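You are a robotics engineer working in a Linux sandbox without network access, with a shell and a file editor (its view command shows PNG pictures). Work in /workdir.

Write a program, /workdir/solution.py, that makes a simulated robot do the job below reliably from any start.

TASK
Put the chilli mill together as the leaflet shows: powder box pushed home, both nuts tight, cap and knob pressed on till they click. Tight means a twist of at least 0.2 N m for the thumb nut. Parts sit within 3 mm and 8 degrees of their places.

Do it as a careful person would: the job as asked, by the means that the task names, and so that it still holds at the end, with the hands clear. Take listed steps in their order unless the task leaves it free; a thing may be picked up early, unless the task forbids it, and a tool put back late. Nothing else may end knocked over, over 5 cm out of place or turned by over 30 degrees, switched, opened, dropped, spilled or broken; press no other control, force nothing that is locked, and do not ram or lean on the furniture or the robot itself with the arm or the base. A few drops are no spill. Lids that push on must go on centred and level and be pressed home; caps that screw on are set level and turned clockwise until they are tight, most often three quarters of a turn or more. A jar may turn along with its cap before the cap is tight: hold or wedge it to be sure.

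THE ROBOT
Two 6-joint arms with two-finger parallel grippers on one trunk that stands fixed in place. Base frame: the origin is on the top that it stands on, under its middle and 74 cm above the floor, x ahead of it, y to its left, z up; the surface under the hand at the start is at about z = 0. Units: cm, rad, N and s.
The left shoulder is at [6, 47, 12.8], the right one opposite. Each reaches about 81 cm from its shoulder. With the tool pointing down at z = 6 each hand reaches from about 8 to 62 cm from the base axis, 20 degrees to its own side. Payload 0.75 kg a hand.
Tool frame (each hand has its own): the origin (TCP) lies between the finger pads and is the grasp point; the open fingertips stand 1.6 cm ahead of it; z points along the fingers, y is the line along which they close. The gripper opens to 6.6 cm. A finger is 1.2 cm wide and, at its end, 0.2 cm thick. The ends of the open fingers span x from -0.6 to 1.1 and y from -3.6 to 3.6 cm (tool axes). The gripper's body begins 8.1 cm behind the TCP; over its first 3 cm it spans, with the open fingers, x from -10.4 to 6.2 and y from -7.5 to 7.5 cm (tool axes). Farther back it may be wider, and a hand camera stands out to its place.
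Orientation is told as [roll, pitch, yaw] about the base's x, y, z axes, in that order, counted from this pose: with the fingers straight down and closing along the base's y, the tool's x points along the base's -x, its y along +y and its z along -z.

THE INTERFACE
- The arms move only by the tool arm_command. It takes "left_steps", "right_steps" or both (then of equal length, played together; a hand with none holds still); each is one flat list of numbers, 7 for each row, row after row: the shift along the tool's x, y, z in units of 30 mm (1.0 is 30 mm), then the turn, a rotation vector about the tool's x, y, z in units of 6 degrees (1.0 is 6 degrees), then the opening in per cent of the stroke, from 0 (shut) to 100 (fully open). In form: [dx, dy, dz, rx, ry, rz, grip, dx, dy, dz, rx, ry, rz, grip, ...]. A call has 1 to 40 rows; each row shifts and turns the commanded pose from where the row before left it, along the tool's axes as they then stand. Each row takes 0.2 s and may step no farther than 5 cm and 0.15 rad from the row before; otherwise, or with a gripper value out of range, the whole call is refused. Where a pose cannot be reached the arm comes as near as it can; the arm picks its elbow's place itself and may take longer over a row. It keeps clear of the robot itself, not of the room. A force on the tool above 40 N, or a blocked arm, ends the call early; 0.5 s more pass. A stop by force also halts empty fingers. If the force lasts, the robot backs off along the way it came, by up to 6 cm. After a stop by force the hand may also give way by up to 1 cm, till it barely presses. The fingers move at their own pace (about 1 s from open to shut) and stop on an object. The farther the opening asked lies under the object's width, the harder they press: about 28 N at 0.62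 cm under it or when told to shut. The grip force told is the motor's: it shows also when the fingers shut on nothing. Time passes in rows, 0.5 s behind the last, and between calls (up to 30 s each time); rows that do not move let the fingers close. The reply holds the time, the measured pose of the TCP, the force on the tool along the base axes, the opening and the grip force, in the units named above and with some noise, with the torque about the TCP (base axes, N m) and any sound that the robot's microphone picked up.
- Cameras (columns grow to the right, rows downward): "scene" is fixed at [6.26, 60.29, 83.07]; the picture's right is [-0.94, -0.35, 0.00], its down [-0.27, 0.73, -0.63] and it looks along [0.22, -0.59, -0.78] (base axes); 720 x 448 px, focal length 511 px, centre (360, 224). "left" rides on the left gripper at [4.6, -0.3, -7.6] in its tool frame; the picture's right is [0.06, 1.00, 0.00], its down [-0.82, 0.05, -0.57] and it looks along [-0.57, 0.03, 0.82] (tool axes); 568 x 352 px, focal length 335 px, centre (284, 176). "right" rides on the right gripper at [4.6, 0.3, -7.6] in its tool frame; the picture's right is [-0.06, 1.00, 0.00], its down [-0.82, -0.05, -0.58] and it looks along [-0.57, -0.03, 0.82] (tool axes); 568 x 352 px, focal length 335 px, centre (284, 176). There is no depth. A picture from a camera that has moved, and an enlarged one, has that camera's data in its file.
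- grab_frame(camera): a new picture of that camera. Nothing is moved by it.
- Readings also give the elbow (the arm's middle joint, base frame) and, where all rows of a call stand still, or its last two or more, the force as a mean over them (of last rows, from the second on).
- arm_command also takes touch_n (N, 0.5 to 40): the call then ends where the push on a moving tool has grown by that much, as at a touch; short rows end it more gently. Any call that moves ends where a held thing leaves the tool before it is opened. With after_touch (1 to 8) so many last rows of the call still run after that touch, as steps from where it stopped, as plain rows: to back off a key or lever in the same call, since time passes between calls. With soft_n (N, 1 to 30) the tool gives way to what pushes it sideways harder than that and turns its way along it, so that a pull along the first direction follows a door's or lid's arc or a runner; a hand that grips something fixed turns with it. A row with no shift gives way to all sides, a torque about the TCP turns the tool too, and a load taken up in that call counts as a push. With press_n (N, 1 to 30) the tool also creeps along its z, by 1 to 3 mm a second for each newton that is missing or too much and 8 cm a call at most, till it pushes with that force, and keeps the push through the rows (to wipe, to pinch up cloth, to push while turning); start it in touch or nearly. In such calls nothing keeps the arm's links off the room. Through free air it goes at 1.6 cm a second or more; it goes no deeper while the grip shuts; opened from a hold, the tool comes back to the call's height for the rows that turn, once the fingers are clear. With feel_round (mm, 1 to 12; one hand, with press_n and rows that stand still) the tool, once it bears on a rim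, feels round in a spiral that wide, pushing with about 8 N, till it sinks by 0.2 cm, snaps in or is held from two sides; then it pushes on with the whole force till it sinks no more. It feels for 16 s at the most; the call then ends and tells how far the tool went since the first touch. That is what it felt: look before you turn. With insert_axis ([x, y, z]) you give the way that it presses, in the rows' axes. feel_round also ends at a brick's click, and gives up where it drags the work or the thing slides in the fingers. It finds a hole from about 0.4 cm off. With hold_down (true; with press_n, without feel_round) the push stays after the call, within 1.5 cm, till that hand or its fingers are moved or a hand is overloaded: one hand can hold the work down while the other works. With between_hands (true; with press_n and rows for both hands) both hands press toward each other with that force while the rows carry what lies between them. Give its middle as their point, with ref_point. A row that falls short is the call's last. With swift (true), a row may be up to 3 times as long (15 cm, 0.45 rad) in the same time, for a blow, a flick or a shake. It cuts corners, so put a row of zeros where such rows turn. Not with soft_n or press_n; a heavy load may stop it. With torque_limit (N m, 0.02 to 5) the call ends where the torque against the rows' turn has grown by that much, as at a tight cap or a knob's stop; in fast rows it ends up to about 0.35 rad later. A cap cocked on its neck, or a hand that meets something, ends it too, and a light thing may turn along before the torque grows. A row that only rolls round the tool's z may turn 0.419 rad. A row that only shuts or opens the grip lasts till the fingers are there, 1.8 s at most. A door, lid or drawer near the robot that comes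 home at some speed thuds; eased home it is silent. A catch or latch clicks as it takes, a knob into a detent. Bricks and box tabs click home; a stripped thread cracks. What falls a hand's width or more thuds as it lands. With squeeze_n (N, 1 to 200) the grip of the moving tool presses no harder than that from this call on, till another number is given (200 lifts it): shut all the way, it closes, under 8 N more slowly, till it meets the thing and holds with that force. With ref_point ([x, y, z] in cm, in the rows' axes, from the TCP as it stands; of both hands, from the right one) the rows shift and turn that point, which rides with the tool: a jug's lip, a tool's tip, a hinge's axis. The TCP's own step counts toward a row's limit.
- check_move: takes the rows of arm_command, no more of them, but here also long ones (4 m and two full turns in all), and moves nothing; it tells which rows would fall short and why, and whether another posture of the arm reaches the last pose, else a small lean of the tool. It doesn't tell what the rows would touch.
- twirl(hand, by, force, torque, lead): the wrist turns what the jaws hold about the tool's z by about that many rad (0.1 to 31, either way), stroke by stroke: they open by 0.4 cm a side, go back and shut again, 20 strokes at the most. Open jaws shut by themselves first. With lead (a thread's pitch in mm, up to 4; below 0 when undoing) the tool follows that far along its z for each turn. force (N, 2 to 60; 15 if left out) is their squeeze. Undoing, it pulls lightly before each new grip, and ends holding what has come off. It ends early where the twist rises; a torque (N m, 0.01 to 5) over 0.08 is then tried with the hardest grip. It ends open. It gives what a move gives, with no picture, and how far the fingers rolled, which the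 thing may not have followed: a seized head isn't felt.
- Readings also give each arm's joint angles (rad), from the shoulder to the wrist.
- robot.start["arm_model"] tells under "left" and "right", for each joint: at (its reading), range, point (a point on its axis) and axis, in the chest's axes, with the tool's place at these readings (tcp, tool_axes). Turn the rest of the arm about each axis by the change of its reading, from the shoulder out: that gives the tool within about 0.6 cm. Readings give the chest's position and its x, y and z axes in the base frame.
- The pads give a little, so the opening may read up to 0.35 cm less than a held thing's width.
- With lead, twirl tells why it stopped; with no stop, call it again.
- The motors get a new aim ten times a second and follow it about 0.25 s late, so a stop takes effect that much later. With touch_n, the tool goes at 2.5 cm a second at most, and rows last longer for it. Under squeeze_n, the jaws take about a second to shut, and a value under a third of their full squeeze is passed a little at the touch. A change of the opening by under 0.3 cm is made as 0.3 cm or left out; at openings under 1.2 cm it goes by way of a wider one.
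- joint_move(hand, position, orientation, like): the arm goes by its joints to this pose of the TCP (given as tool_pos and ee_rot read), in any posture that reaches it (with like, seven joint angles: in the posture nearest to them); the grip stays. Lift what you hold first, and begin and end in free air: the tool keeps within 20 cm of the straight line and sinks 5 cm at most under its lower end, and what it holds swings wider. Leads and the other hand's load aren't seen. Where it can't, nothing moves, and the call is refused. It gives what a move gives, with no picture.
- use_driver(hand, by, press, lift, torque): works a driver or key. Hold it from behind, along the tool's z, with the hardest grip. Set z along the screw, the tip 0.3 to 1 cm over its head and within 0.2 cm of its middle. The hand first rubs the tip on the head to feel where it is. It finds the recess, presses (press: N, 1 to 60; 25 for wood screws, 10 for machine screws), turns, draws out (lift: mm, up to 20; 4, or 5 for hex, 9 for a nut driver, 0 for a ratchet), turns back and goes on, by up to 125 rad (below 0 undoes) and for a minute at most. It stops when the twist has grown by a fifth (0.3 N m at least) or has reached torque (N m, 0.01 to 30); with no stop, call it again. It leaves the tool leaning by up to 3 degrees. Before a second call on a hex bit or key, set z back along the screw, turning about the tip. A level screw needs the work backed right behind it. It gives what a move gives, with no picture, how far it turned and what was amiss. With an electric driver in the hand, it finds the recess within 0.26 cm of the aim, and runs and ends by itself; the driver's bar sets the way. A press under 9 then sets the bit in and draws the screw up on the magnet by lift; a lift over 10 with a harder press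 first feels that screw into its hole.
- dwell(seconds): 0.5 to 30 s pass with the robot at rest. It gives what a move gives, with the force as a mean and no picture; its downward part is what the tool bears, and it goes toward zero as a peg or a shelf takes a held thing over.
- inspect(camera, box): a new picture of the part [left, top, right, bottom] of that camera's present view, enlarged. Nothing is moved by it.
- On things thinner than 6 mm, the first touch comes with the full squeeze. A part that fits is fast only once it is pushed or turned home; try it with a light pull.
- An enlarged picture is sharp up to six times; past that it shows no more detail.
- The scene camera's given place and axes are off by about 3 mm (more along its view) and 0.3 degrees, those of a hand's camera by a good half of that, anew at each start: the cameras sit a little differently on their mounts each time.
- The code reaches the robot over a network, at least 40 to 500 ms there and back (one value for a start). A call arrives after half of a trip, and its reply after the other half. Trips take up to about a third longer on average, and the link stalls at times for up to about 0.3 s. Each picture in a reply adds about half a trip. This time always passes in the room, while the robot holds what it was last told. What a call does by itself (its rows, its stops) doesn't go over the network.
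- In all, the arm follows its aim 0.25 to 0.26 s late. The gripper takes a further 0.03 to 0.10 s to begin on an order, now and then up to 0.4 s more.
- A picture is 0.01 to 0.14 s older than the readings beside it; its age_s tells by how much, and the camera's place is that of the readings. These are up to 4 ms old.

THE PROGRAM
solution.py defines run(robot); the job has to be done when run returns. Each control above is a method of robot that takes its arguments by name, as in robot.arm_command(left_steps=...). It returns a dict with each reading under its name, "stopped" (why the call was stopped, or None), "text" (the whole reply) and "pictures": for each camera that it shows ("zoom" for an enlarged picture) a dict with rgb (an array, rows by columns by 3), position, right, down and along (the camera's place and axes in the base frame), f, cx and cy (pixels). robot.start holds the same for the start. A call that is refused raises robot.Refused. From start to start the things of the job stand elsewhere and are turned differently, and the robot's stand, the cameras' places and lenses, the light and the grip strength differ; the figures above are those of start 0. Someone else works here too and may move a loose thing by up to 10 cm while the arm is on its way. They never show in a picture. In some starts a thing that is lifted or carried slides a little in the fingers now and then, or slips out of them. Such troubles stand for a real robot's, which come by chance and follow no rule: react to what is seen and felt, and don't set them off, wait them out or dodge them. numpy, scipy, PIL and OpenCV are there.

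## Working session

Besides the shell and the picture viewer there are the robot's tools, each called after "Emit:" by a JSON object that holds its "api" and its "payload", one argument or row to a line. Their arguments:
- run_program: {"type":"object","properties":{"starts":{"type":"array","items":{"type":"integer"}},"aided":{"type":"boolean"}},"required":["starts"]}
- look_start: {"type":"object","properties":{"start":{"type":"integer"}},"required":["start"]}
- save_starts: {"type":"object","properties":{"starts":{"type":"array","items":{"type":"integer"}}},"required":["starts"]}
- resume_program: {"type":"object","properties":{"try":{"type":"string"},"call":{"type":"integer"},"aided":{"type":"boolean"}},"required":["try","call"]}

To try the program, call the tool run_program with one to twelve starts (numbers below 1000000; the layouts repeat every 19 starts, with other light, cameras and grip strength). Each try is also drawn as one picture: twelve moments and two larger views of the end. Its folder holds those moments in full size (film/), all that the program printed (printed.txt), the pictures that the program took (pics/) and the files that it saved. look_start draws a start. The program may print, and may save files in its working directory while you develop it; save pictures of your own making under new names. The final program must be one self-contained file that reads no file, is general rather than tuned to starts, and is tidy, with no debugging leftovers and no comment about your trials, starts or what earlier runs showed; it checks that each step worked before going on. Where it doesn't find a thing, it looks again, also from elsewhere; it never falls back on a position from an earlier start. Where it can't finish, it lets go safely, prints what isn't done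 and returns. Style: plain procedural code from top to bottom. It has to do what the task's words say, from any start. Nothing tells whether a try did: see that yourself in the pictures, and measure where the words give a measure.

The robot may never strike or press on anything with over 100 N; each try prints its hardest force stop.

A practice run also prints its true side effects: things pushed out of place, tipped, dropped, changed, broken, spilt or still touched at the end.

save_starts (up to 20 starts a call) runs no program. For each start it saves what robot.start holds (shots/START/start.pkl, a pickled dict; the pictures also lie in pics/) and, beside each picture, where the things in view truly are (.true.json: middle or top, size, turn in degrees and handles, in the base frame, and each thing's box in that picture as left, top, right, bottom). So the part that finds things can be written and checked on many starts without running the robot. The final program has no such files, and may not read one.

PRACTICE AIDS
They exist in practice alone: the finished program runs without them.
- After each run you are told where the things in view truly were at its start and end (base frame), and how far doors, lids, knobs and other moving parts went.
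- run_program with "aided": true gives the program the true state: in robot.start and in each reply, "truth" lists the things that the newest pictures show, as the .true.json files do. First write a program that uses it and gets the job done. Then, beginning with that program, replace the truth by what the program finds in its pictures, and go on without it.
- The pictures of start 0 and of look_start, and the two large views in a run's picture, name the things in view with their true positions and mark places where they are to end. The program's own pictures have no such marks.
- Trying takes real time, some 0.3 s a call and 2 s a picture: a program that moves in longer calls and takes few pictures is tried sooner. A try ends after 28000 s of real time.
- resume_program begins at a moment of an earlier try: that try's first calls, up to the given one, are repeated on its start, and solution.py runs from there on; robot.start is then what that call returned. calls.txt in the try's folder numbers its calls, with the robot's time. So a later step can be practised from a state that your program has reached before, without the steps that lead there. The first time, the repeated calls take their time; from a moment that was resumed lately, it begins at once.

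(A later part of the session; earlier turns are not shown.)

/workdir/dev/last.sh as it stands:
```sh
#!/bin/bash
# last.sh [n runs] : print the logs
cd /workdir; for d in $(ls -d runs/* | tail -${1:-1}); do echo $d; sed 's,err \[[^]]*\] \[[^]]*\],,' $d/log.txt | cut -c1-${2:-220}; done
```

Emit:
{"api": "resume_program", "payload": {
  "try": "044_start29",
  "call": 509,
  "aided": true
}}

```text
start 29: the program ran to its end; ended at 890 s after 202 calls; force stops 0; side effects: none; picture: runs/048_start29/film.png
truly, at the start (base frame, cm): chilli mill middle [31.2, 9.6, 7.9], turned -27.0 degrees; powder box middle [24.2, 30.3, 2.4], turned -93.0 degrees; burr spindle middle [38.2, 26.9, 7.5], turned -93.0 degrees; ring burr middle [24.1, 42.3, 1.5], turned -93.0 degrees; brass hopper middle [36.5, 40.0, 2.8], turned -93.0 degrees; red bridge bar middle [40.0, -16.0, 1.6], turned -90.0 degrees; white spacer middle [24.0, -24.0, 1.4], turned -90.0 degrees; black crank middle [40.4, -34.4, 1.8], turned 171.0 degrees; thumb nut middle [24.0, -11.0, 1.1], turned -90.0 degrees; thumb nut middle [24.0, -17.5, 1.1], turned -90.0 degrees; domed cap middle [24.0, -30.0, 1.4], turned -90.0 degrees; wooden crank knob middle [33.5, -29.0, 2.2], turned -90.0 degrees; crank tray middle [31.5, -21.0, 0.7], turned -90.0 degrees; leaflet middle [58.6, 8.0, 13.3], turned -91.0 degrees; burr tray middle [30.8, 37.4, 1.2], turned -93.0 degrees
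truly, at the end (base frame, cm): chilli mill middle [17.8, 1.4, 7.9], turned 177.0 degrees; powder box middle [17.9, 3.5, 3.5], turned 177.0 degrees; burr spindle middle [17.8, 1.4, 12.8], turned -3.0 degrees; ring burr middle [17.9, 1.4, 8.8], turned 101.0 degrees; brass hopper middle [17.9, 1.5, 10.9], turned 125.0 degrees; red bridge bar middle [17.9, 1.4, 14.1], turned 177.0 degrees; white spacer middle [17.8, 1.4, 15.5], turned -140.0 degrees; black crank middle [17.7, -2.2, 17.7], turned -93.0 degrees; thumb nut middle [12.2, 1.7, 15.2], turned -56.0 degrees; thumb nut middle [23.4, 1.1, 15.2], turned -117.0 degrees; domed cap middle [17.8, 1.3, 19.2], turned -133.0 degrees; wooden crank knob middle [17.5, -5.8, 18.6], turned -113.0 degrees; burr tray middle [30.8, 37.4, 1.2], turned -93.0 degrees; crank tray middle [31.5, -21.0, 0.7], turned -90.0 degrees; top lunch tin middle [15.5, -63.5, 2.3], turned -90.0 degrees; rice tin middle [1.5, -63.5, 2.3], turned -90.0 degrees
```

```bash
cd /workdir; dev/last.sh 1 170 | grep -v "   seen\|SAVED" | sed 's/ dq .*lag/ lag/'
```

```text
runs/048_start29
 512   665   mill l 0.66 242 s0.5 [-0.03 -0.11 -0.01] (17.92 1.46 -0.01 y176.4 t0.1) ([17.8, 1.4, 7.9], 177.0)
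 517   670   grip crank (43.83 -35.17 0.50 y170.3 t1.7) ([40.4, -34.4, 1.8], 171.0, 0, [0.4, 3.1], '@517') <43.99 -35.26 2.70 y-9.7 t1.7> cost 4.9 crowd 4.9
 529   687   grasp crank 0.7 True 0.59
 541   703   grip crank (39.80 -25.30 0.49 y-179.5 t0.8) ([36.3, -25.1, 1.8], -179.0, 0, [0.4, 3.1], '@541') <39.98 -25.27 2.69 y0.5 t0.8> cost 0.1 crowd 0.0
 545   708   grasp crank 2.0 None 6.61
 550   714   grip crank (33.28 -22.98 0.46 y179.4 t0.4) ([29.8, -22.8, 1.8], 180.0, 0, [0.4, 3.1], '@550') <33.47 -22.97 2.66 y-0.6 t0.4> cost 0.3 crowd 0.2
 562   727   grasp crank 2.0 True 1.96
 567   732   gauge crank (-0.17 -0.09 20.38 y-0.6 t0.6) -> 0.46/88 (-0.11 0.00 20.44 y-0.5 t0.8) 0.32/64 (-0.48 -0.12 19.95 y-0.4 t4.0) REL [ 3.21 -0.13] y0 t1 z[20.3, 23
 571   736   gauge crank (0.20 -0.05 20.42 y-0.1 t0.4) -> 0.44/85 (0.19 -0.07 20.42 y-0.0 t0.5) 0.30/56 (-0.18 -0.09 19.88 y-1.4 t2.9) REL [ 3.52 -0.22] y0 t1 z[20.4, 23.
 575   741   enter 3.00 True in 4 calls (-0.12 -0.04 19.17 y0.3 t1.1) [1.5, 3.5, 3.2] 1.96
 579   744   enter 1.60 True in 4 calls (0.11 -0.02 17.53 y0.2 t0.5) [2.8, 14.3, 3.5] 1.96
 581   747   lowered (0.09 0.00 16.60 y0.2 t0.6) [2.9, 13.9, 2.7] 1.96
 586   751   meas crank (0.00 0.00 16.60 y0.0 t0.0) -> 0.60/112 (0.03 -0.03 16.60 y-0.9 t2.6) REL [ 3.51 -0.02] y0 t3 z[16.2, 19.3] l0.55/274 r0.58/179
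 588   751   meas crank (0.03 -0.03 16.60 y-0.9 t2.6) -> 0.68/124 (0.04 -0.04 16.62 y-0.6 t2.8) REL [ 3.51 -0.02] y0 t3 z[16.2, 19.3] l0.65/373 r0.71/199
 601   766   meas crank (0.04 0.04 16.62 y90.0 t2.8) -> 0.65/109 (0.03 0.10 16.61 y90.1 t2.3) REL [-0.08  3.5 ] y90 t3 z[16.1, 19.3] l0.66/361 r0.72/261
 601   766 == crank REL [-0.08  3.5 ] y90 t3 z[16.1, 19.3]
 603   771   grip cap (24.02 -30.10 0.40 y0.0 t0.0) ([24.0, -30.0, 1.4], -90.0, 0, [0.4, 2.4], '@603') <24.16 -29.96 2.45 y45.0 t0.0> cost 0.0 crowd 0.0
 619   788   grasp cap 1.8 True 1.71
 624   793   gauge cap (0.14 0.01 20.61 y135.4 t0.2) -> 0.60/13 (0.05 0.07 20.66 y135.4 t0.3) 0.41/9 (-0.54 0.11 21.11 y135.5 t2.1) REL [-0.  0.] y45 t0 z[20.6, 22.6] l0.
 627   796   gauge cap (0.04 -0.10 20.35 y135.3 t0.4) -> 0.63/12 (0.03 -0.11 20.38 y135.2 t0.4) 0.91/20 (0.06 -0.11 20.40 y135.2 t4.7) REL [-0.09 -0.2 ] y44 t1 z[20.3, 22
 630   800   enter 1.45 True in 3 calls (0.04 -0.03 18.82 y134.9 t0.4) [2.9, 14.2, 5.1] 1.71
 632   802   lowered (0.04 -0.04 18.61 y134.9 t0.5) [1.8, 10.0, 1.1] 1.71
 638   809       . <0.17 -0.15 23.39 y179.7 t1.0> e [ 0.07 -0.03  0.34] f lag [13  6] 2.7
 639   809       . <0.04 -0.15 22.22 y-179.9 t0.2> e [-0.06 -0.01 -0.34] f lag [14  6] 3.6
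 640   810       . <0.03 -0.15 22.20 y-179.9 t0.2> e [-0.06 -0.01  0.05] f lag [13  6] 1.5
 641   811       . <0.06 -0.11 22.11 y-179.9 t0.4> e [-0.03  0.03 -0.04] f lag [15  2] -1.6
 642   812       . <0.04 -0.26 22.08 y-179.9 t0.1> e [-0.05 -0.11  0.27] f lag [12  6] 15.1
 643   813       . <0.06 -0.22 22.08 y179.6 t0.2> e [-0.03 -0.07  0.29] f lag [13  6] 16.3
 644   814       . <0.08 -0.04 22.09 y179.6 t0.3> e [-0.01  0.11  0.31] f lag [17  3] 18.2
 645   815       . <0.09 -0.08 22.08 y179.7 t0.3> e [-0.    0.06  0.3 ] f lag [17 -1] 20.2
 646   816       . <0.07 -0.07 22.08 y-179.9 t0.5> e [-0.02  0.06  0.29] f lag [17 -2] 13.2
 647   817       . <0.08 -0.08 22.08 y-179.9 t0.3> e [-0.01  0.05  0.3 ] f lag [17  1] 16.8
 648   818       . <0.08 -0.08 22.07 y179.6 t0.3> e [-0.01  0.05  0.3 ] f lag [17  4] 13.4
 649   819       . <0.09 -0.15 22.04 y179.8 t0.5> e [-0.01 -0.02  0.27] f lag [17  4] 22.7
 650   820       . <0.09 -0.14 22.03 y179.9 t0.5> e [-0.01 -0.01  0.29] f lag [17  4] 23.1
 651   820    ! arm_command {} ['heard: snap']
 651   821       . <0.10 -0.14 22.00 y179.9 t0.4> e [ 0.01 -0.01  0.27] f lag [17  5] 21.4
 653   824       . <0.09 -0.31 22.38 y180.0 t3.4> e [-0.   -0.18 -1.97] A lag [17 -6] -7.1
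 656   825   meas cap (0.00 0.00 18.15 y135.0 t0.0) -> 0.70/35 (0.07 0.17 18.27 y135.0 t0.7) REL [-0.01  0.1 ] y50 t0 z[18.2, 20.2] l0.67/330 r0.61/267
 656   825 == cap REL [-0.01  0.1 ] y50 t0 z[18.2, 20.2]
 658   829   grip knob (33.55 -29.18 0.38 y-0.0 t0.1) ([33.5, -29.0, 2.2], -90.0, 0, [0.4, 3.9], '@658') <33.73 -29.10 3.58 y22.5 t0.1> cost 0.0 crowd 0.0
 671   842   grasp knob 2.65 True 2.55
 676   848   gauge knob (-0.09 7.23 20.90 y157.4 t0.4) -> 0.49/31 (-0.13 7.20 21.04 y157.4 t0.3) 0.60/39 (-0.10 7.19 21.10 y157.4 t2.0) REL [-0.28  7.2 ] y67 t1 z[20.9, 2
 681   852   gauge knob (0.07 7.15 19.73 y157.5 t0.1) -> 0.65/41 (0.11 7.17 19.60 y157.5 t0.4) 0.63/41 (0.11 7.17 19.58 y157.5 t0.7) REL [-0.07  7.11] y67 t1 z[19.4, 23.0
 685   857   enter 2.00 True in 4 calls (0.10 7.19 18.45 y157.4 t0.3) [0.6, 1.7, 3.7] 2.52
 687   860   lowered (0.14 7.21 17.57 y157.4 t0.4) [0.1, 0.8, 4.2] 2.52
 693   867       . <-0.12 6.91 23.04 y179.7 t1.0> e [-0.11 -0.16 -0.4 ] A lag [-17   6] 3.2
 694   868       . <-0.00 6.99 22.87 y-179.9 t0.1> e [ 0.01 -0.08 -0.06] f lag [-17   4] 3.9
 695   869       . <0.01 7.08 22.56 y-179.8 t0.1> e [0.01 0.   0.03] f lag [-17   4] 3.2
 696   870       . <0.03 7.08 22.27 y180.0 t0.3> e [ 0.03 -0.    0.  ] f lag [-17   6] 3.7
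 697   871       . <-0.03 7.10 22.16 y179.6 t0.3> e [-0.03  0.02  0.2 ] f lag [-14   6] 4.6
 698   872       . <-0.03 7.16 22.11 y179.5 t0.6> e [-0.02  0.07  0.25] f lag [-7  5] 1.5
 699   873       . <-0.07 7.10 22.08 y179.8 t0.8> e [-0.06 -0.01  0.27] f lag [-7  6] 8.3
 700   874       . <0.00 7.13 22.03 y-180.0 t1.3> e [0.01 0.03 0.26] f lag [1 3] 9.0
 701   874       . <0.05 7.21 22.03 y179.8 t0.7> e [0.06 0.13 0.3 ] A lag [17 -6] 3.5
 702   874    ! arm_command {} ['heard: snap']
 702   876       . <0.03 7.09 21.92 y179.8 t0.3> e [0.03 0.01 0.19] f lag [17 -5] 6.7
 704   879       . <-0.09 6.79 23.34 y179.8 t2.0> e [-0.08 -0.29 -1.39] A lag [17 -6] -5.1
 707   880   meas knob (0.03 7.20 17.04 y157.5 t0.0) -> 0.63/38 (0.02 7.31 17.03 y157.5 t0.2) REL [-0.08  7.21] y70 t3 z[16.8, 20.5] l0.67/352 r0.67/168
 707   880 == knob REL [-0.08  7.21] y70 t3 z[16.8, 20.5]
 709   880   meas crank (0.03 0.10 16.61 y90.1 t2.3) -> 0.66/87 (0.03 0.10 16.61 y90.9 t5.1) REL [-0.09  3.6 ] y90 t3 z[16.1, 19.3] l0.64/338 r0.72/189
 709   880 True ['stopped', 'text', 'clock', 'left_tool_pos', 'left_ee_rot', 'left_force', 'left_mean force', 'left_moment', 'left_width', 'left_finger_force', 'left_join
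```

```bash
cd /workdir && cat build.sh && wc -l src/*.py dev/*.py && nproc && free -g
```

```text
#!/bin/bash
# usage: build.sh [dev files...]   (no arguments: the clean program)
cd /workdir
cat src/*.py > solution.py
if [ $# -gt 0 ]; then cat dev/hooks.py >> solution.py; for f in "$@"; do cat dev/$f >> solution.py; done; fi
python3 -m py_compile solution.py && wc -l solution.py
     5 src/00_head.py
    82 src/10_geometry.py
   109 src/20_shapes.py
   329 src/30_vision.py
   285 src/40_arms.py
   104 src/50_calib.py
   228 src/60_finding.py
   111 src/65_mill.py
   230 src/70_taking.py
   115 src/75_fitting.py
   198 src/80_steps.py
    58 src/90_run.py
     6 dev/a5.py
    21 dev/a6.py
    10 dev/a7.py
    13 dev/an1.py
    25 dev/an2.py
    27 dev/an3.py
    11 dev/an4.py
    19 dev/basic.py
   107 dev/edges0.py
   132 dev/hooks.py
    28 dev/kin.py
    47 dev/lib0.py
    17 dev/m2.py
    27 dev/m_mill.py
    34 dev/m_parts.py
    20 dev/meas.py
    12 dev/mont.py
     1 dev/none.py
     7 dev/ov.py
    26 dev/s1.py
    28 dev/s2.py
    25 dev/s3.py
    14 dev/s4.py
     9 dev/s5.py
    45 dev/src.py
    12 dev/t1.py
    14 dev/t2.py
    14 dev/t3.py
     6 dev/v1.py
  2611 total
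2
               total        used        free      shared  buff/cache   available
Mem:               3           0           3           0           0           3
Swap:              0           0           0
```

```bash
cd /workdir && cat src/00_head.py src/10_geometry.py src/20_shapes.py
```

```text
import cv2
import numpy as np
from scipy.interpolate import CubicSpline
from scipy.spatial.transform import Rotation

# ---------------------------------------------------------------- geometry

UP = np.array([0.0, 0.0, 1.0])


def turn(vector):
    return Rotation.from_rotvec(vector).as_matrix()


def turn_of(matrix):
    return Rotation.from_matrix(matrix).as_rotvec()


def frame(origin=(0, 0, 0), axes=None, yaw=0.0):
    pose = np.eye(4)
    pose[:3, :3] = turn(yaw * UP) if axes is None else axes
    pose[:3, 3] = origin
    return pose


def inverse(pose):
    return frame(-pose[:3, :3].T @ pose[:3, 3], pose[:3, :3].T)


def carry(pose, points):
    return np.asarray(points, float) @ pose[:3, :3].T + pose[:3, 3]


def shifted(pose, shift):
    return frame(shift) @ pose


def twisted(pose, twist):
    """The pose shifted by twist[:3] and turned about its own origin by twist[3:]."""
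    return frame(pose[:3, 3] + twist[:3], turn(twist[3:]) @ pose[:3, :3])


def twist_between(first, second):
    return np.r_[second[:3, 3] - first[:3, 3], turn_of(second[:3, :3] @ first[:3, :3].T)]


def yaw_of(pose):
    return np.arctan2(pose[1, 0] - pose[0, 1], pose[0, 0] + pose[1, 1])


def tilt_of(pose):
    return np.arccos(np.clip(abs(pose[2, 2]), 0, 1))


def wrap(angle, period=2 * np.pi):
    return (angle + period / 2) % period - period / 2


def heading(angle):
    return np.array([np.cos(angle), np.sin(angle), 0.0])


def unit(vector):
    return vector / (np.linalg.norm(vector, axis=-1, keepdims=True) + 1e-12)


def cross_matrix(v):
    return np.array([[0, -v[2], v[1]], [v[2], 0, -v[0]], [-v[1], v[0], 0]])


def square_up(axes):
    u, _, v = np.linalg.svd(axes)
    return u @ v


def lever(arm):
    """Maps a twist about one point to the same motion told about a point `arm` farther on."""
    matrix = np.eye(6)
    matrix[:3, 3:] = -cross_matrix(arm)
    return matrix


def spread(shift, angle):
    """Covariance of a twist from its standard deviations, one or three for each half."""
    return np.diag(np.r_[np.broadcast_to(shift, 3), np.broadcast_to(angle, 3)] ** 2.0)


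# ---------------------------------------------------------------- the parts, in cm, each in its own frame

# Tints: the least step in lightness, redness and yellowness that a material makes against plain ground.
STEEL = (0, 0, 0)
RED = (0, 0.5, 0)
BRASS = (0, 0, 0.4)
WOOD = (0, 0.2, 0)
BLACK = (-0.4, 0, 0)
CREAM = (0.3, 0, 0)


def block(low, high, tint, weight=1.0, foot=True):
    corners = np.array([low, high], float)
    return {"corners": corners, "place": np.eye(4), "middle": corners.mean(0), "tint": tint, "weight": weight, "foot": foot}


def lathe(profile, rims, tint, at=(0, 0), weight=1.0, smooth=False):
    """A turned solid: (radius, height) points up its outside and down its inside; `rims` are the sharp ones."""
    profile = np.array(profile, float)
    solid = {"profile": profile, "rims": list(rims), "place": frame((*at, 0)), "middle": profile[:, 1].mean() * UP,
             "tint": tint, "weight": weight}
    if smooth:
        outside = profile[:profile[:, 1].argmax() + 1]
        length = np.r_[0, np.cumsum(np.linalg.norm(np.diff(outside, axis=0), axis=1))]
        solid["curve"] = CubicSpline(length, outside)(np.linspace(0, length[-1], 400))
    return solid


def circle(radius, height, at=(0, 0), weight=1.0):
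    return lathe([(radius, height)], [0], STEEL, at, weight)


def placed(shape, pose):
    return [dict(solid, place=pose @ solid["place"]) for solid in shape]


POST_X, POST_TOP, PLATE_TOP, FACE_Y, PIN_X = 5.6, 13.85, 8.6, -5.5, 7.0
TRAY_FLOOR, TRAY_RIM = 0.4, 1.4

SHAPES = {
    "mill": [block((-7.5, -6.5, 0.4), (7.5, 6.5, 1.6), RED, 0.15),
             block((-6.6, -5.5, 1.6), (6.6, 5.5, 7.8), WOOD, 0.4),
             block((-6.9, -5.8, 7.8), (6.9, 5.8, PLATE_TOP), RED),
             circle(2.15, PLATE_TOP + 0.01)]
            + [lathe([(0.65, PLATE_TOP), (0.65, POST_TOP), (0.28, POST_TOP), (0.28, 15.7), (0, 15.7)], [0, 1], STEEL, (x, 0))
               for x in (-POST_X, POST_X)],
    "tray": [block((-14, -15.5, 0.0), (14, 15.5, 1.2), CREAM)],
    "box": [block((-3.6, -3.6, 0), (3.6, 5.8, 0.4), WOOD, 0.0),
            block((-3.6, -3.6, 0), (-3.2, 5.8, 3.5), WOOD),
            block((3.2, -3.6, 0), (3.6, 5.8, 3.5), WOOD),
            block((-3.6, 5.4, 0), (3.6, 5.8, 3.5), WOOD),
            block((-3.6, -3.6, 0), (3.6, -3.15, 3.5), WOOD, 0.3),
            block((-4.2, -4.2, 0), (4.2, -3.55, 3.97), (-0.3, 0.2, 0)),
            *placed([lathe([(0.48, 0), (0.48, 0.8), (0.89, 0.9), (0.89, 1.75), (0.7, 1.95), (0, 1.95)], [3, 4], BRASS)],
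                    frame((0, -4.2, 2.05), turn([np.pi / 2, 0, 0])))],
    "spindle": [lathe([(0.4, 0), (0.4, 1.6)], [], STEEL, weight=0.0),
                lathe([(0, 1.6), (1.42, 1.6), (1.3, 2.3), (0.62, 3.7), (0, 3.7)], [1], BLACK),
                lathe([(0.45, 3.7), (0.45, 10.4), (0, 10.4)], [0, 1], STEEL),
                block((-0.31, -0.31, 10.4), (0.31, 0.31, 12.0), STEEL),
                lathe([(0.29, 12.0), (0.29, 13.3), (0.2, 13.4), (0, 13.4)], [1], STEEL)],
    "ring": [lathe([(2.1, 0), (2.1, 2.1), (1.57, 2.1), (1.6, 0)], [0, 1, 2, 3], BLACK)],
    "hopper": [lathe([(2.5, 0), (2.5, 1.2), (2.95, 1.8), (3.46, 2.4), (3.81, 3.2), (4.05, 4.0), (4.25, 4.8), (4.05, 4.8),
                      (3.6, 3.2), (3.2, 2.4), (2.2, 1.3), (2.2, 0)], [0, 6, 7], BRASS)],
    "bar": [block((-6.7, -1.2, 0), (6.7, 1.2, 0.7), RED), circle(0.49, 0.71)]
           + [circle(0.35, 0.71, (x, 0)) for x in (-POST_X, POST_X)],
    "nut": [lathe([(0.7, 0), (0.7, 0.4), (1.3, 0.4), (1.3, 1.35), (1.25, 1.4), (0.32, 1.4), (0.32, 0)], [2, 3, 5], BRASS)],
    "spacer": [lathe([(0.95, 0), (0.95, 1.95), (0.5, 1.95)], [0, 1], STEEL),
               lathe([(0.5, 1.95), (0.5, 0), (0, 0)], [0], BLACK)],
    "crank": [block((-1.1, -1, 0), (1.1, 1, 1.55), BLACK),
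              block((1.1, -1, 0.1), (8.0, 1, 0.68), BLACK),
              block((-0.34, -0.34, 1.55), (0.34, 0.34, 1.56), BLACK, 0.6),
              lathe([(0.35, 0.68), (0.35, 2.62), (0.27, 2.7), (0, 2.7)], [1], STEEL, (PIN_X, 0))],
    "cap": [lathe([(0.9, 0), (0.9, 0.7), (0.9, 1.3), (0.8, 1.7), (0.5, 1.9), (0, 2.0)], [0], STEEL, smooth=True)],
    "knob": [lathe([(0.93, 0), (0.85, 0.5), (0.91, 1), (1.07, 1.5), (1.25, 2), (1.34, 2.5), (1.23, 3), (0.85, 3.37), (0, 3.5)],
                   [0], WOOD, smooth=True)],
}
SHAPES["stand"] = [block((-2.5, -2.5, -0.4), (2.5, 2.5, 1.6), WOOD)] + SHAPES["spindle"]

# Paints: bounds on lightness, redness and yellowness, counted from the tray's, and the share of a part that has them.
RED_PAINT = ((-9, 0.45, -0.2), (9, 9, 0.3), 0.4)
BRASS_PAINT = ((-9, 0.05, 0.45), (9, 0.8, 9), 0.5)
WOOD_PAINT = ((-9, 0.12, 0.08), (9, 0.45, 0.45), 0.6)
PAINTS = {
    "mill": RED_PAINT, "bar": RED_PAINT, "hopper": BRASS_PAINT, "nut": BRASS_PAINT,
    "box": WOOD_PAINT, "stand": WOOD_PAINT, "knob": WOOD_PAINT,
    "tray": ((-0.6, -0.1, -0.1), (0.6, 0.1, 0.1), 0.5),
    "spindle": ((-9, -0.14, -0.2), (9, 0.14, 0.12), 0.4),
    "ring": ((-1.4, -0.14, -0.2), (-0.3, 0.08, 0.03), 0.6),
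    "spacer": ((-0.45, -0.1, -0.08), (0.6, 0.08, 0.08), 0.5),
    "crank": ((-9, -0.14, -0.2), (-0.65, 0.12, 0.1), 0.6),
    "cap": ((-0.2, -0.18, -0.3), (9, 0.03, -0.055), 0.1),
}

# Where each part belongs, in the mill's frame: its front is -y and the crank points to the back.
SEATS = {
    "box": frame((0, FACE_Y + 3.6, 1.6)),
    "spindle": frame((0, 0, 6.2)),
    "ring": frame((0, 0, 7.8)),
    "hopper": frame((0, 0, PLATE_TOP)),
    "bar": frame((0, 0, POST_TOP)),
    "first nut": frame((-POST_X, 0, POST_TOP + 0.7)),
    "second nut": frame((POST_X, 0, POST_TOP + 0.7)),
    "spacer": frame((0, 0, POST_TOP + 0.7)),
    "crank": frame((0, 0, 16.6), yaw=np.pi / 2),
    "cap": frame((0, 0, 18.15)),
    "knob": frame((0, PIN_X, 17.3)),
}
```

```bash
cd /workdir && cat src/30_vision.py
```

```text
# ---------------------------------------------------------------- fitting shapes to pictures

def make_view(picture, camera):
    """A picture prepared for fitting; `camera` is its true pose as far as it is known."""
    rgb = cv2.GaussianBlur(picture["rgb"].astype(np.float32), (0, 0), 0.8)
    log = np.log(rgb + 14.0)
    red, green, blue = log[..., 0], log[..., 1], log[..., 2]
    tones = np.dstack([(red + green + blue) / 3, 1.3 * (red - green), green - blue])
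    grain = np.median(np.abs(tones[2:] - tones[:-2]).reshape(-1, 3), axis=0)
    return {"rgb": picture["rgb"], "tones": tones, "camera": camera, "f": picture["f"],
            "centre": np.array([picture["cx"], picture["cy"]]),
            "scale": (0.012 + 2.0 * grain).astype(np.float32),
            "covered": np.zeros(rgb.shape[:2], np.uint8), "maps": {}}


def project(view, points):
    seen = carry(inverse(view["camera"]), points)
    return view["centre"] + view["f"] * seen[..., :2] / np.maximum(seen[..., 2:], 0.5)


def rays(view, pixels):
    flat = (np.asarray(pixels, float) - view["centre"]) / view["f"]
    return unit(np.concatenate([flat, np.ones(flat.shape[:-1] + (1,))], -1) @ view["camera"][:3, :3].T)


def on_level(view, pixels, height):
    eye, ray = view["camera"][:3, 3], rays(view, pixels)
    return eye + ray * (height - eye[2]) / np.minimum(ray[..., 2:], -0.02)


def sample(image, pixels):
    at = (pixels - 0.5).astype(np.float32)
    return cv2.remap(image, at[..., 0], at[..., 1], cv2.INTER_LINEAR, borderMode=cv2.BORDER_REPLICATE)


def in_sight(view, pixels, margin=3):
    height, width = view["covered"].shape
    inside = np.all((pixels > margin) & (pixels < [width - margin, height - margin]), axis=-1)
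    at = np.clip(pixels, 0, [width - 1, height - 1]).astype(int)
    return inside & (view["covered"][at[..., 1], at[..., 0]] == 0)


def first_hit(solids, origin, directions):
    """For each ray from `origin`: how far it gets, and the index of the solid that stops it."""
    far = np.full(len(directions), np.inf)
    which = np.full(len(directions), -1)
    with np.errstate(all="ignore"):
        for index, solid in enumerate(solids):
            eye, ways = carry(inverse(solid["place"]), origin), directions @ solid["place"][:3, :3]
            if "corners" in solid:
                a, b = (solid["corners"][0] - eye) / ways, (solid["corners"][1] - eye) / ways
                enter, leave = np.minimum(a, b).max(1), np.maximum(a, b).min(1)
                reach = np.where((leave > enter) & (enter > 0), enter, np.inf)
            elif len(solid["profile"]) > 1:
                (r0, z0), (r1, z1) = solid["profile"][:-1].T[:, :, None], solid["profile"][1:].T[:, :, None]
                t = (z0 - eye[2]) / ways[:, 2]
                radius = np.hypot(eye[0] + t * ways[:, 0], eye[1] + t * ways[:, 1])
                flat = (z0 == z1) & (t > 0) & (radius > np.minimum(r0, r1)) & (radius < np.maximum(r0, r1))
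                reach = np.where(flat, t, np.inf).min(0)
                slope = (r1 - r0) / (z1 - z0)
                here, growth = r0 + slope * (eye[2] - z0), slope * ways[:, 2]
                a = ways[:, 0] ** 2 + ways[:, 1] ** 2 - growth ** 2
                b = ways[:, :2] @ eye[:2] - here * growth
                root = np.sqrt(b * b - a * (eye[:2] @ eye[:2] - here ** 2))
                for t in ((-b - root) / a, (-b + root) / a):
                    z = eye[2] + t * ways[:, 2]
                    wall = (t > 0) & (z > np.minimum(z0, z1)) & (z < np.maximum(z0, z1))
                    reach = np.minimum(reach, np.where(wall, t, np.inf).min(0))
            else:
                continue
            which = np.where(reach < far, index, which)
            far = np.minimum(far, reach)
    return far, which


def edges_of(solid, eye, step):
    """Points on a solid's sharp edges and on its outline as seen from `eye`, with their tangents."""
    points, tangents = [np.zeros((0, 3))], [np.zeros((0, 3))]
    eye = carry(inverse(solid["place"]), eye)

    def line(a, b):
        count = max(1, int(round(np.linalg.norm(b - a) / step)))
        points.append(a + (np.arange(count)[:, None] + 0.5) / count * (b - a))
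        tangents.append(np.tile(unit(b - a), (count, 1)))

    if "corners" in solid:
        corners = solid["corners"]
        for axis in range(3):
            for u, v in ((0, 0), (0, 1), (1, 0), (1, 1)):
                pick = np.roll([0, u, v], axis)
                a = corners[pick, [0, 1, 2]]
                b = a.copy()
                b[axis] = corners[1, axis]
                if solid["foot"] or axis == 2 or pick[2] == 1:
                    line(a, b)
    else:
        for radius, z in solid["profile"][solid["rims"]]:
            angles = np.linspace(0, 2 * np.pi, max(12, int(2 * np.pi * radius / step)), endpoint=False)
            out = np.stack([np.cos(angles), np.sin(angles), 0 * angles], 1)
            points.append(radius * out + z * UP)
            tangents.append(np.cross(UP, out))
        distance, bearing = np.hypot(eye[0], eye[1]) + 1e-9, np.arctan2(eye[1], eye[0])
        curve = solid.get("curve", solid["profile"])
        low, high = curve[:-1], curve[1:]
        rise = np.maximum(high[:, 1] - low[:, 1], 1e-9)
        cosine = (low[:, 0] + (high[:, 0] - low[:, 0]) / rise * (eye[2] - low[:, 1])) / distance
        shown = (rise > 1e-6) & (np.abs(cosine) < 1)
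        for side in (-1, 1):
            angles = bearing + side * np.arccos(cosine[shown])
            out = np.stack([np.cos(angles), np.sin(angles), 0 * angles], 1)
            ends = [end[shown, :1] * out + end[shown, 1:] * UP for end in (low, high)]
            if "curve" in solid:
                way = np.cumsum(np.linalg.norm(np.diff(ends[0], axis=0, prepend=ends[0][:1]), axis=1))
                spaced = np.unique(way // step, return_index=True)[1]
                points.append(ends[0][spaced])
                tangents.append(unit(np.cross(np.cross(np.cross(UP, out), ends[1] - ends[0]), ends[0] - eye))[spaced])
            else:
                for a, b in zip(*ends):
                    line(a, b)
    return carry(solid["place"], np.vstack(points)), np.vstack(tangents) @ solid["place"][:3, :3].T


def visible_edges(view, shape, pose, others=(), gap=6.0, framed=True):
    """The shape's edge points that the view should show, some `gap` pixels apart."""
    eye = view["camera"][:3, 3]
    near = carry(inverse(pose), eye)
    points, tangents, weights = [], [], []
    for solid in shape:
        if solid["weight"] > 0:
            p, t = edges_of(solid, near, gap * np.linalg.norm(near - carry(solid["place"], solid["middle"])) / view["f"])
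            points.append(p)
            tangents.append(t)
            weights.append(np.full(len(p), solid["weight"]))
    points, tangents, weights = carry(pose, np.vstack(points)), np.vstack(tangents) @ pose[:3, :3].T, np.concatenate(weights)
    pixels = project(view, points)
    along = project(view, points + 0.01 * tangents) - pixels
    distance = np.linalg.norm(points - eye, axis=1)
    weights = weights * np.clip(np.linalg.norm(along, axis=1) * distance / (0.01 * view["f"]), 0, 1)
    keep = (in_sight(view, pixels) | (not framed)) & ((points - eye) @ view["camera"][:3, 2] > 2.0)
    points, pixels, distance, weights = points[keep], pixels[keep], distance[keep], weights[keep]
    normals = unit(along[keep])[:, ::-1] * [1, -1]
    sides = [rays(view, pixels + side * normals) for side in (-1.2, 1.2)]
    far, which = zip(*[first_hit(shape, near, way @ pose[:3, :3]) for way in sides])
    keep = np.maximum(*far) > distance - 0.15 - 5 * distance / view["f"]
    for other, place in others:
        for way in sides:
            keep &= first_hit(other, carry(inverse(place), eye), way @ place[:3, :3])[0] > distance - 0.3
    tints = np.array([solid["tint"] for solid in shape] + [STEEL], float)
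    contrast = tints[which[1]] - tints[which[0]]
    weights = weights * np.where((which[0] == which[1]) & np.isclose(far[0], far[1], atol=0.5), 0.6, 1.0)
    return {"points": points[keep], "pixels": pixels[keep], "normals": normals[keep],
            "weights": weights[keep], "contrast": contrast[keep]}


def pixel_motion(view, points, origin):
    """How each point's pixel moves with a twist about `origin`."""
    axes = view["camera"][:3, :3]
    seen = (points - view["camera"][:3, 3]) @ axes
    by_shift = (axes.T[None, :2] - (seen[:, :2] / seen[:, 2:])[:, :, None] * axes[:, 2]) * (view["f"] / seen[:, 2])[:, None, None]
    return np.concatenate([by_shift, np.cross((points - origin)[:, None], by_shift)], 2)


def edge_maps(view, blur):
    """Edge strength for eight directions, and each tone's slope, both widened by `blur` pixels."""
    if blur not in view["maps"]:
        shrink = max(1, blur // 2)
        tones = view["tones"] / view["scale"]
        tones = cv2.resize(tones, None, fx=1 / min(shrink, 2), fy=1 / min(shrink, 2), interpolation=cv2.INTER_AREA)
        gx, gy = cv2.Sobel(tones, -1, 1, 0, scale=0.25), cv2.Sobel(tones, -1, 0, 1, scale=0.25)
        xx, xy, yy = (gx * gx).sum(2), (gx * gy).sum(2), (gy * gy).sum(2)
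        free = cv2.resize(view["covered"], xx.shape[::-1], interpolation=cv2.INTER_NEAREST) == 0
        size = (view["covered"].shape[1] // shrink, view["covered"].shape[0] // shrink)
        strength = []
        for angle in np.arange(8) * np.pi / 8:
            c, s = float(np.cos(angle)), float(np.sin(angle))
            power = np.maximum((c * c - 3 * s * s) * xx + 8 * c * s * xy + (s * s - 3 * c * c) * yy, 0)
            layer = cv2.resize(free * power / (power + 6), size, interpolation=cv2.INTER_AREA)
            layer = cv2.GaussianBlur(layer, (0, 0), 0.6 * blur / shrink)
            strength.append((layer - cv2.GaussianBlur(layer, (0, 0), 2.5 * blur / shrink + 2)) * (0.8 + 0.4 * blur))
        soft = cv2.GaussianBlur(cv2.resize(view["tones"], size, interpolation=cv2.INTER_AREA), (0, 0), 0.7 * blur / shrink)
        slopes = [cv2.Sobel(soft, -1, dx, 1 - dx, scale=0.3 * blur / shrink) for dx in (1, 0)]
        view["maps"][blur] = (np.array(strength), slopes, shrink)
    return view["maps"][blur]


def match(view, edges, pixels, blur):
    """How well the edges fit the picture if they lie at `pixels` (one row per trial)."""
    strength, slopes, shrink = edge_maps(view, blur)
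    column = np.clip((pixels[..., 0] / shrink).astype(int), 0, strength.shape[2] - 1)
    row = np.clip((pixels[..., 1] / shrink).astype(int), 0, strength.shape[1] - 1)
    normals = edges["normals"]
    direction = np.round(np.arctan2(normals[:, 1], normals[:, 0]) * 8 / np.pi).astype(int) % 8
    score = np.minimum(strength[direction, row, column], 1.0)
    for tone in range(3):
        told = np.flatnonzero(edges["contrast"][:, tone])
        at = row[:, told], column[:, told], tone
        step = slopes[0][at] * normals[told, 0] + slopes[1][at] * normals[told, 1]
        score[:, told] += np.clip(step / edges["contrast"][told, tone], -0.5, 1.0)
    return np.where(in_sight(view, pixels), score, 0.15) @ edges["weights"] / (edges["weights"].sum() + 1e-9)


def search(views, shape, pose, doubt, others):
    """The best pose within the doubt, by drawing ever narrower clouds of trials."""
    random = np.random.default_rng(0)
    guess, cloud, precision = pose, doubt, np.linalg.inv(doubt)
    for stage in range(9):
        if stage % 3 == 0:
            shown = [(view, visible_edges(view, shape, pose, others(view), gap=9.0)) for view in views]
            shown = [(view, {key: value[::len(value) // 220 + 1] for key, value in edges.items()}, pose)
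                     for view, edges in shown if len(edges["points"]) >= 8]
        twists = random.normal(size=(2500 if stage == 0 else 700, 6)) @ np.linalg.cholesky(cloud).T * 1.2
        away = twists + twist_between(guess, pose)
        score, widest = -0.006 * np.einsum("ni,ij,nj->n", away, precision, away), 0.0
        for view, edges, then in shown:
            points = carry(pose @ inverse(then), edges["points"])
            motion = pixel_motion(view, points, pose[:3, 3])
            sway = np.sqrt(np.einsum("nij,jk,nik->", motion, cloud, motion) / len(motion))
            moved = pose[:3, 3] + twists[:, None, :3] + (points - pose[:3, 3]) @ turn(twists[:, 3:]).transpose(0, 2, 1)
            score += match(view, edges, project(view, moved), 8 if sway > 22 else 4 if sway > 7 else 2) / len(shown)
            widest = max(widest, sway)
        if widest < 1.2:
            break
        best = twists[np.argsort(-score)[:20]]
        share = np.linspace(2, 0.2, 20)[:, None] / 22
        mean = (share * best).sum(0)
        cloud = 0.9 * (best - mean).T @ (share * (best - mean)) + 0.08 * cloud
        pose = twisted(pose, mean)
    return pose


def snap(view, edges, reach):
    """For each edge point: how far along its normal the picture's edge lies, and how clear it is."""
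    offsets = np.arange(-reach - 1.5, reach + 1.6, 0.5)
    normals = edges["normals"]
    lines = edges["pixels"][:, None] + offsets[:, None] * normals[:, None]
    across = normals[:, None, ::-1] * [1, -1]
    profile = sum(sample(view["tones"], lines + side * across) for side in (-2.0, 0.0, 2.0)) / 3
    step = (profile[:, 4:] - profile[:, :-4]) / view["scale"]
    size = np.linalg.norm(step, axis=2)
    offsets = offsets[2:-2]
    agrees = np.einsum("nkt,nt->nk", step, unit(edges["contrast"])) / (size + 1e-6)
    clear = size ** 2 / (size ** 2 + 5.0) * np.where(agrees < -0.3, 0.3, 1.0)
    peak = (size[:, 1:-1] >= size[:, 2:]) & (size[:, 1:-1] > size[:, :-2])
    merit = peak * (clear * (1 + 0.1 * np.log1p(size)) * np.exp(-0.8 * (offsets / reach) ** 2))[:, 1:-1]
    each, best = np.arange(len(size)), merit.argmax(1) + 1
    a, b, c = size[each, best - 1], size[each, best], size[each, best + 1]
    return offsets[best] + 0.25 * (a - c) / np.minimum(a - 2 * b + c, -1e-6), clear[each, best] * (merit.max(1) > 0)


def fit(views, shape, guess, doubt, others=lambda view: ()):
    """Fit a shape's pose to the edges in the views; tells the pose, its doubt and the share of edges found."""
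    pose = search(views, shape, guess, doubt, others)
    precision = np.linalg.inv(doubt)
    for reach in (5, 4, 3, 2, 2):
        rows, misses, clear, weights = [], [], [], []
        for view in views:
            edges = visible_edges(view, shape, pose, others(view))
            if len(edges["points"]):
                miss, seen = snap(view, edges, reach)
                rows.append(np.einsum("ni,nij->nj", edges["normals"], pixel_motion(view, edges["points"], pose[:3, 3])))
                misses.append(miss)
                clear.append(seen)
                weights.append(edges["weights"])
        if sum(len(miss) for miss in misses) < 8:
            return {"pose": guess, "doubt": doubt, "share": 0.0, "count": 0}
        rows, misses, clear, weights = np.vstack(rows), np.concatenate(misses), np.concatenate(clear), np.concatenate(weights)
        twist = np.zeros(6)
        for _ in range(4):
            trust = weights * clear / (1 + ((misses - rows @ twist) / (0.3 * reach)) ** 2) ** 2
            normal = rows.T @ (trust[:, None] * rows) + precision
            twist = np.linalg.solve(normal, rows.T @ (trust * misses) - precision @ twist_between(guess, pose))
        pose = twisted(pose, twist)
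    found = weights * clear * (np.abs(misses - rows @ twist) < 1.0)
    return {"pose": pose, "doubt": np.linalg.inv(normal), "share": found.sum() / weights.sum(), "count": found.sum()}


def painted(view, paint):
    """The pixels whose tones, counted from the tray's, lie within the paint's bounds."""
    tones = view["tones"] - view["white"]
    return np.all((tones > paint[0]) & (tones < paint[1]), axis=2) & (view["covered"] == 0)


def scan(view, shape, paint, stance, yaws, allowed, count):
    """The likeliest poses of a shape, turned from its stance by one of the yaws, wherever it is allowed."""
    outline = carry(stance, np.vstack([edges_of(solid, 30 * np.ones(3), 0.5)[0] for solid in shape]))
    middle, size = (outline.min(0) + outline.max(0)) / 2, np.ptp(outline[:, :2], axis=0).min()
    across = size * view["f"] / (view["camera"][2, 3] - middle[2])
    blur = 8 if across > 75 else 4 if across > 26 else 2
    height, width = view["covered"].shape
    pixels = np.mgrid[4:width:blur, 4:height:blur].reshape(2, -1).T
    share = cv2.blur(painted(view, paint).astype(np.float32), (int(across) + 1,) * 2)[pixels[:, 1], pixels[:, 0]]
    spots = on_level(view, pixels, middle[2])
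    keep = allowed(spots) & (share > 0.3 * paint[2])
    spots, cells = spots[keep], (pixels[keep] // 120) @ [1, 10]
    trials = []
    for cell in np.unique(cells):
        here = spots[cells == cell]
        centre = np.median(here, axis=0)
        for yaw in yaws:
            pose = frame(centre, yaw=yaw) @ frame(-middle) @ stance
            edges = visible_edges(view, shape, pose, gap=blur + 2.0, framed=False)
            edges = {key: value[::len(edges["points"]) // 90 + 1] for key, value in edges.items()}
            score = match(view, edges, project(view, edges["points"] + (here - centre)[:, None]), blur)
            trials += [(score[at], here[at], yaw, shifted(pose, here[at] - centre)) for at in np.argsort(-score)[:30]]
    best = []
    for trial in sorted(trials, key=lambda trial: -trial[0]):
        if len(best) < count and all(np.linalg.norm(trial[1] - kept[1]) > size / 2 or abs(wrap(trial[2] - kept[2])) > 0.6
                                     for kept in best):
            best.append(trial)
    return [trial[3] for trial in best]


def paint_share(view, shape, paint, pose):
    """How much of the shape's face in the view has its paint, as a share of what it should."""
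    outline = visible_edges(view, shape, pose, framed=False)["pixels"]
    if not len(outline):
        return 0.0
    pixels = np.stack(np.meshgrid(*np.linspace(outline.min(0), outline.max(0), 32).T), -1).reshape(-1, 2)
    pixels = pixels[in_sight(view, pixels)]
    inside = first_hit(shape, carry(inverse(pose), view["camera"][:3, 3]), rays(view, pixels) @ pose[:3, :3])[1] >= 0
    column, row = pixels[inside].astype(int).T
    return min(1.0, painted(view, paint)[row, column].sum() / (paint[2] * inside.sum() + 1))


def likeness(view, shape, pose, others=()):
    edges = visible_edges(view, shape, pose, others, gap=3.0, framed=False)
    return match(view, edges, edges["pixels"][None], 2)[0] if len(edges["points"]) else 0.0
```

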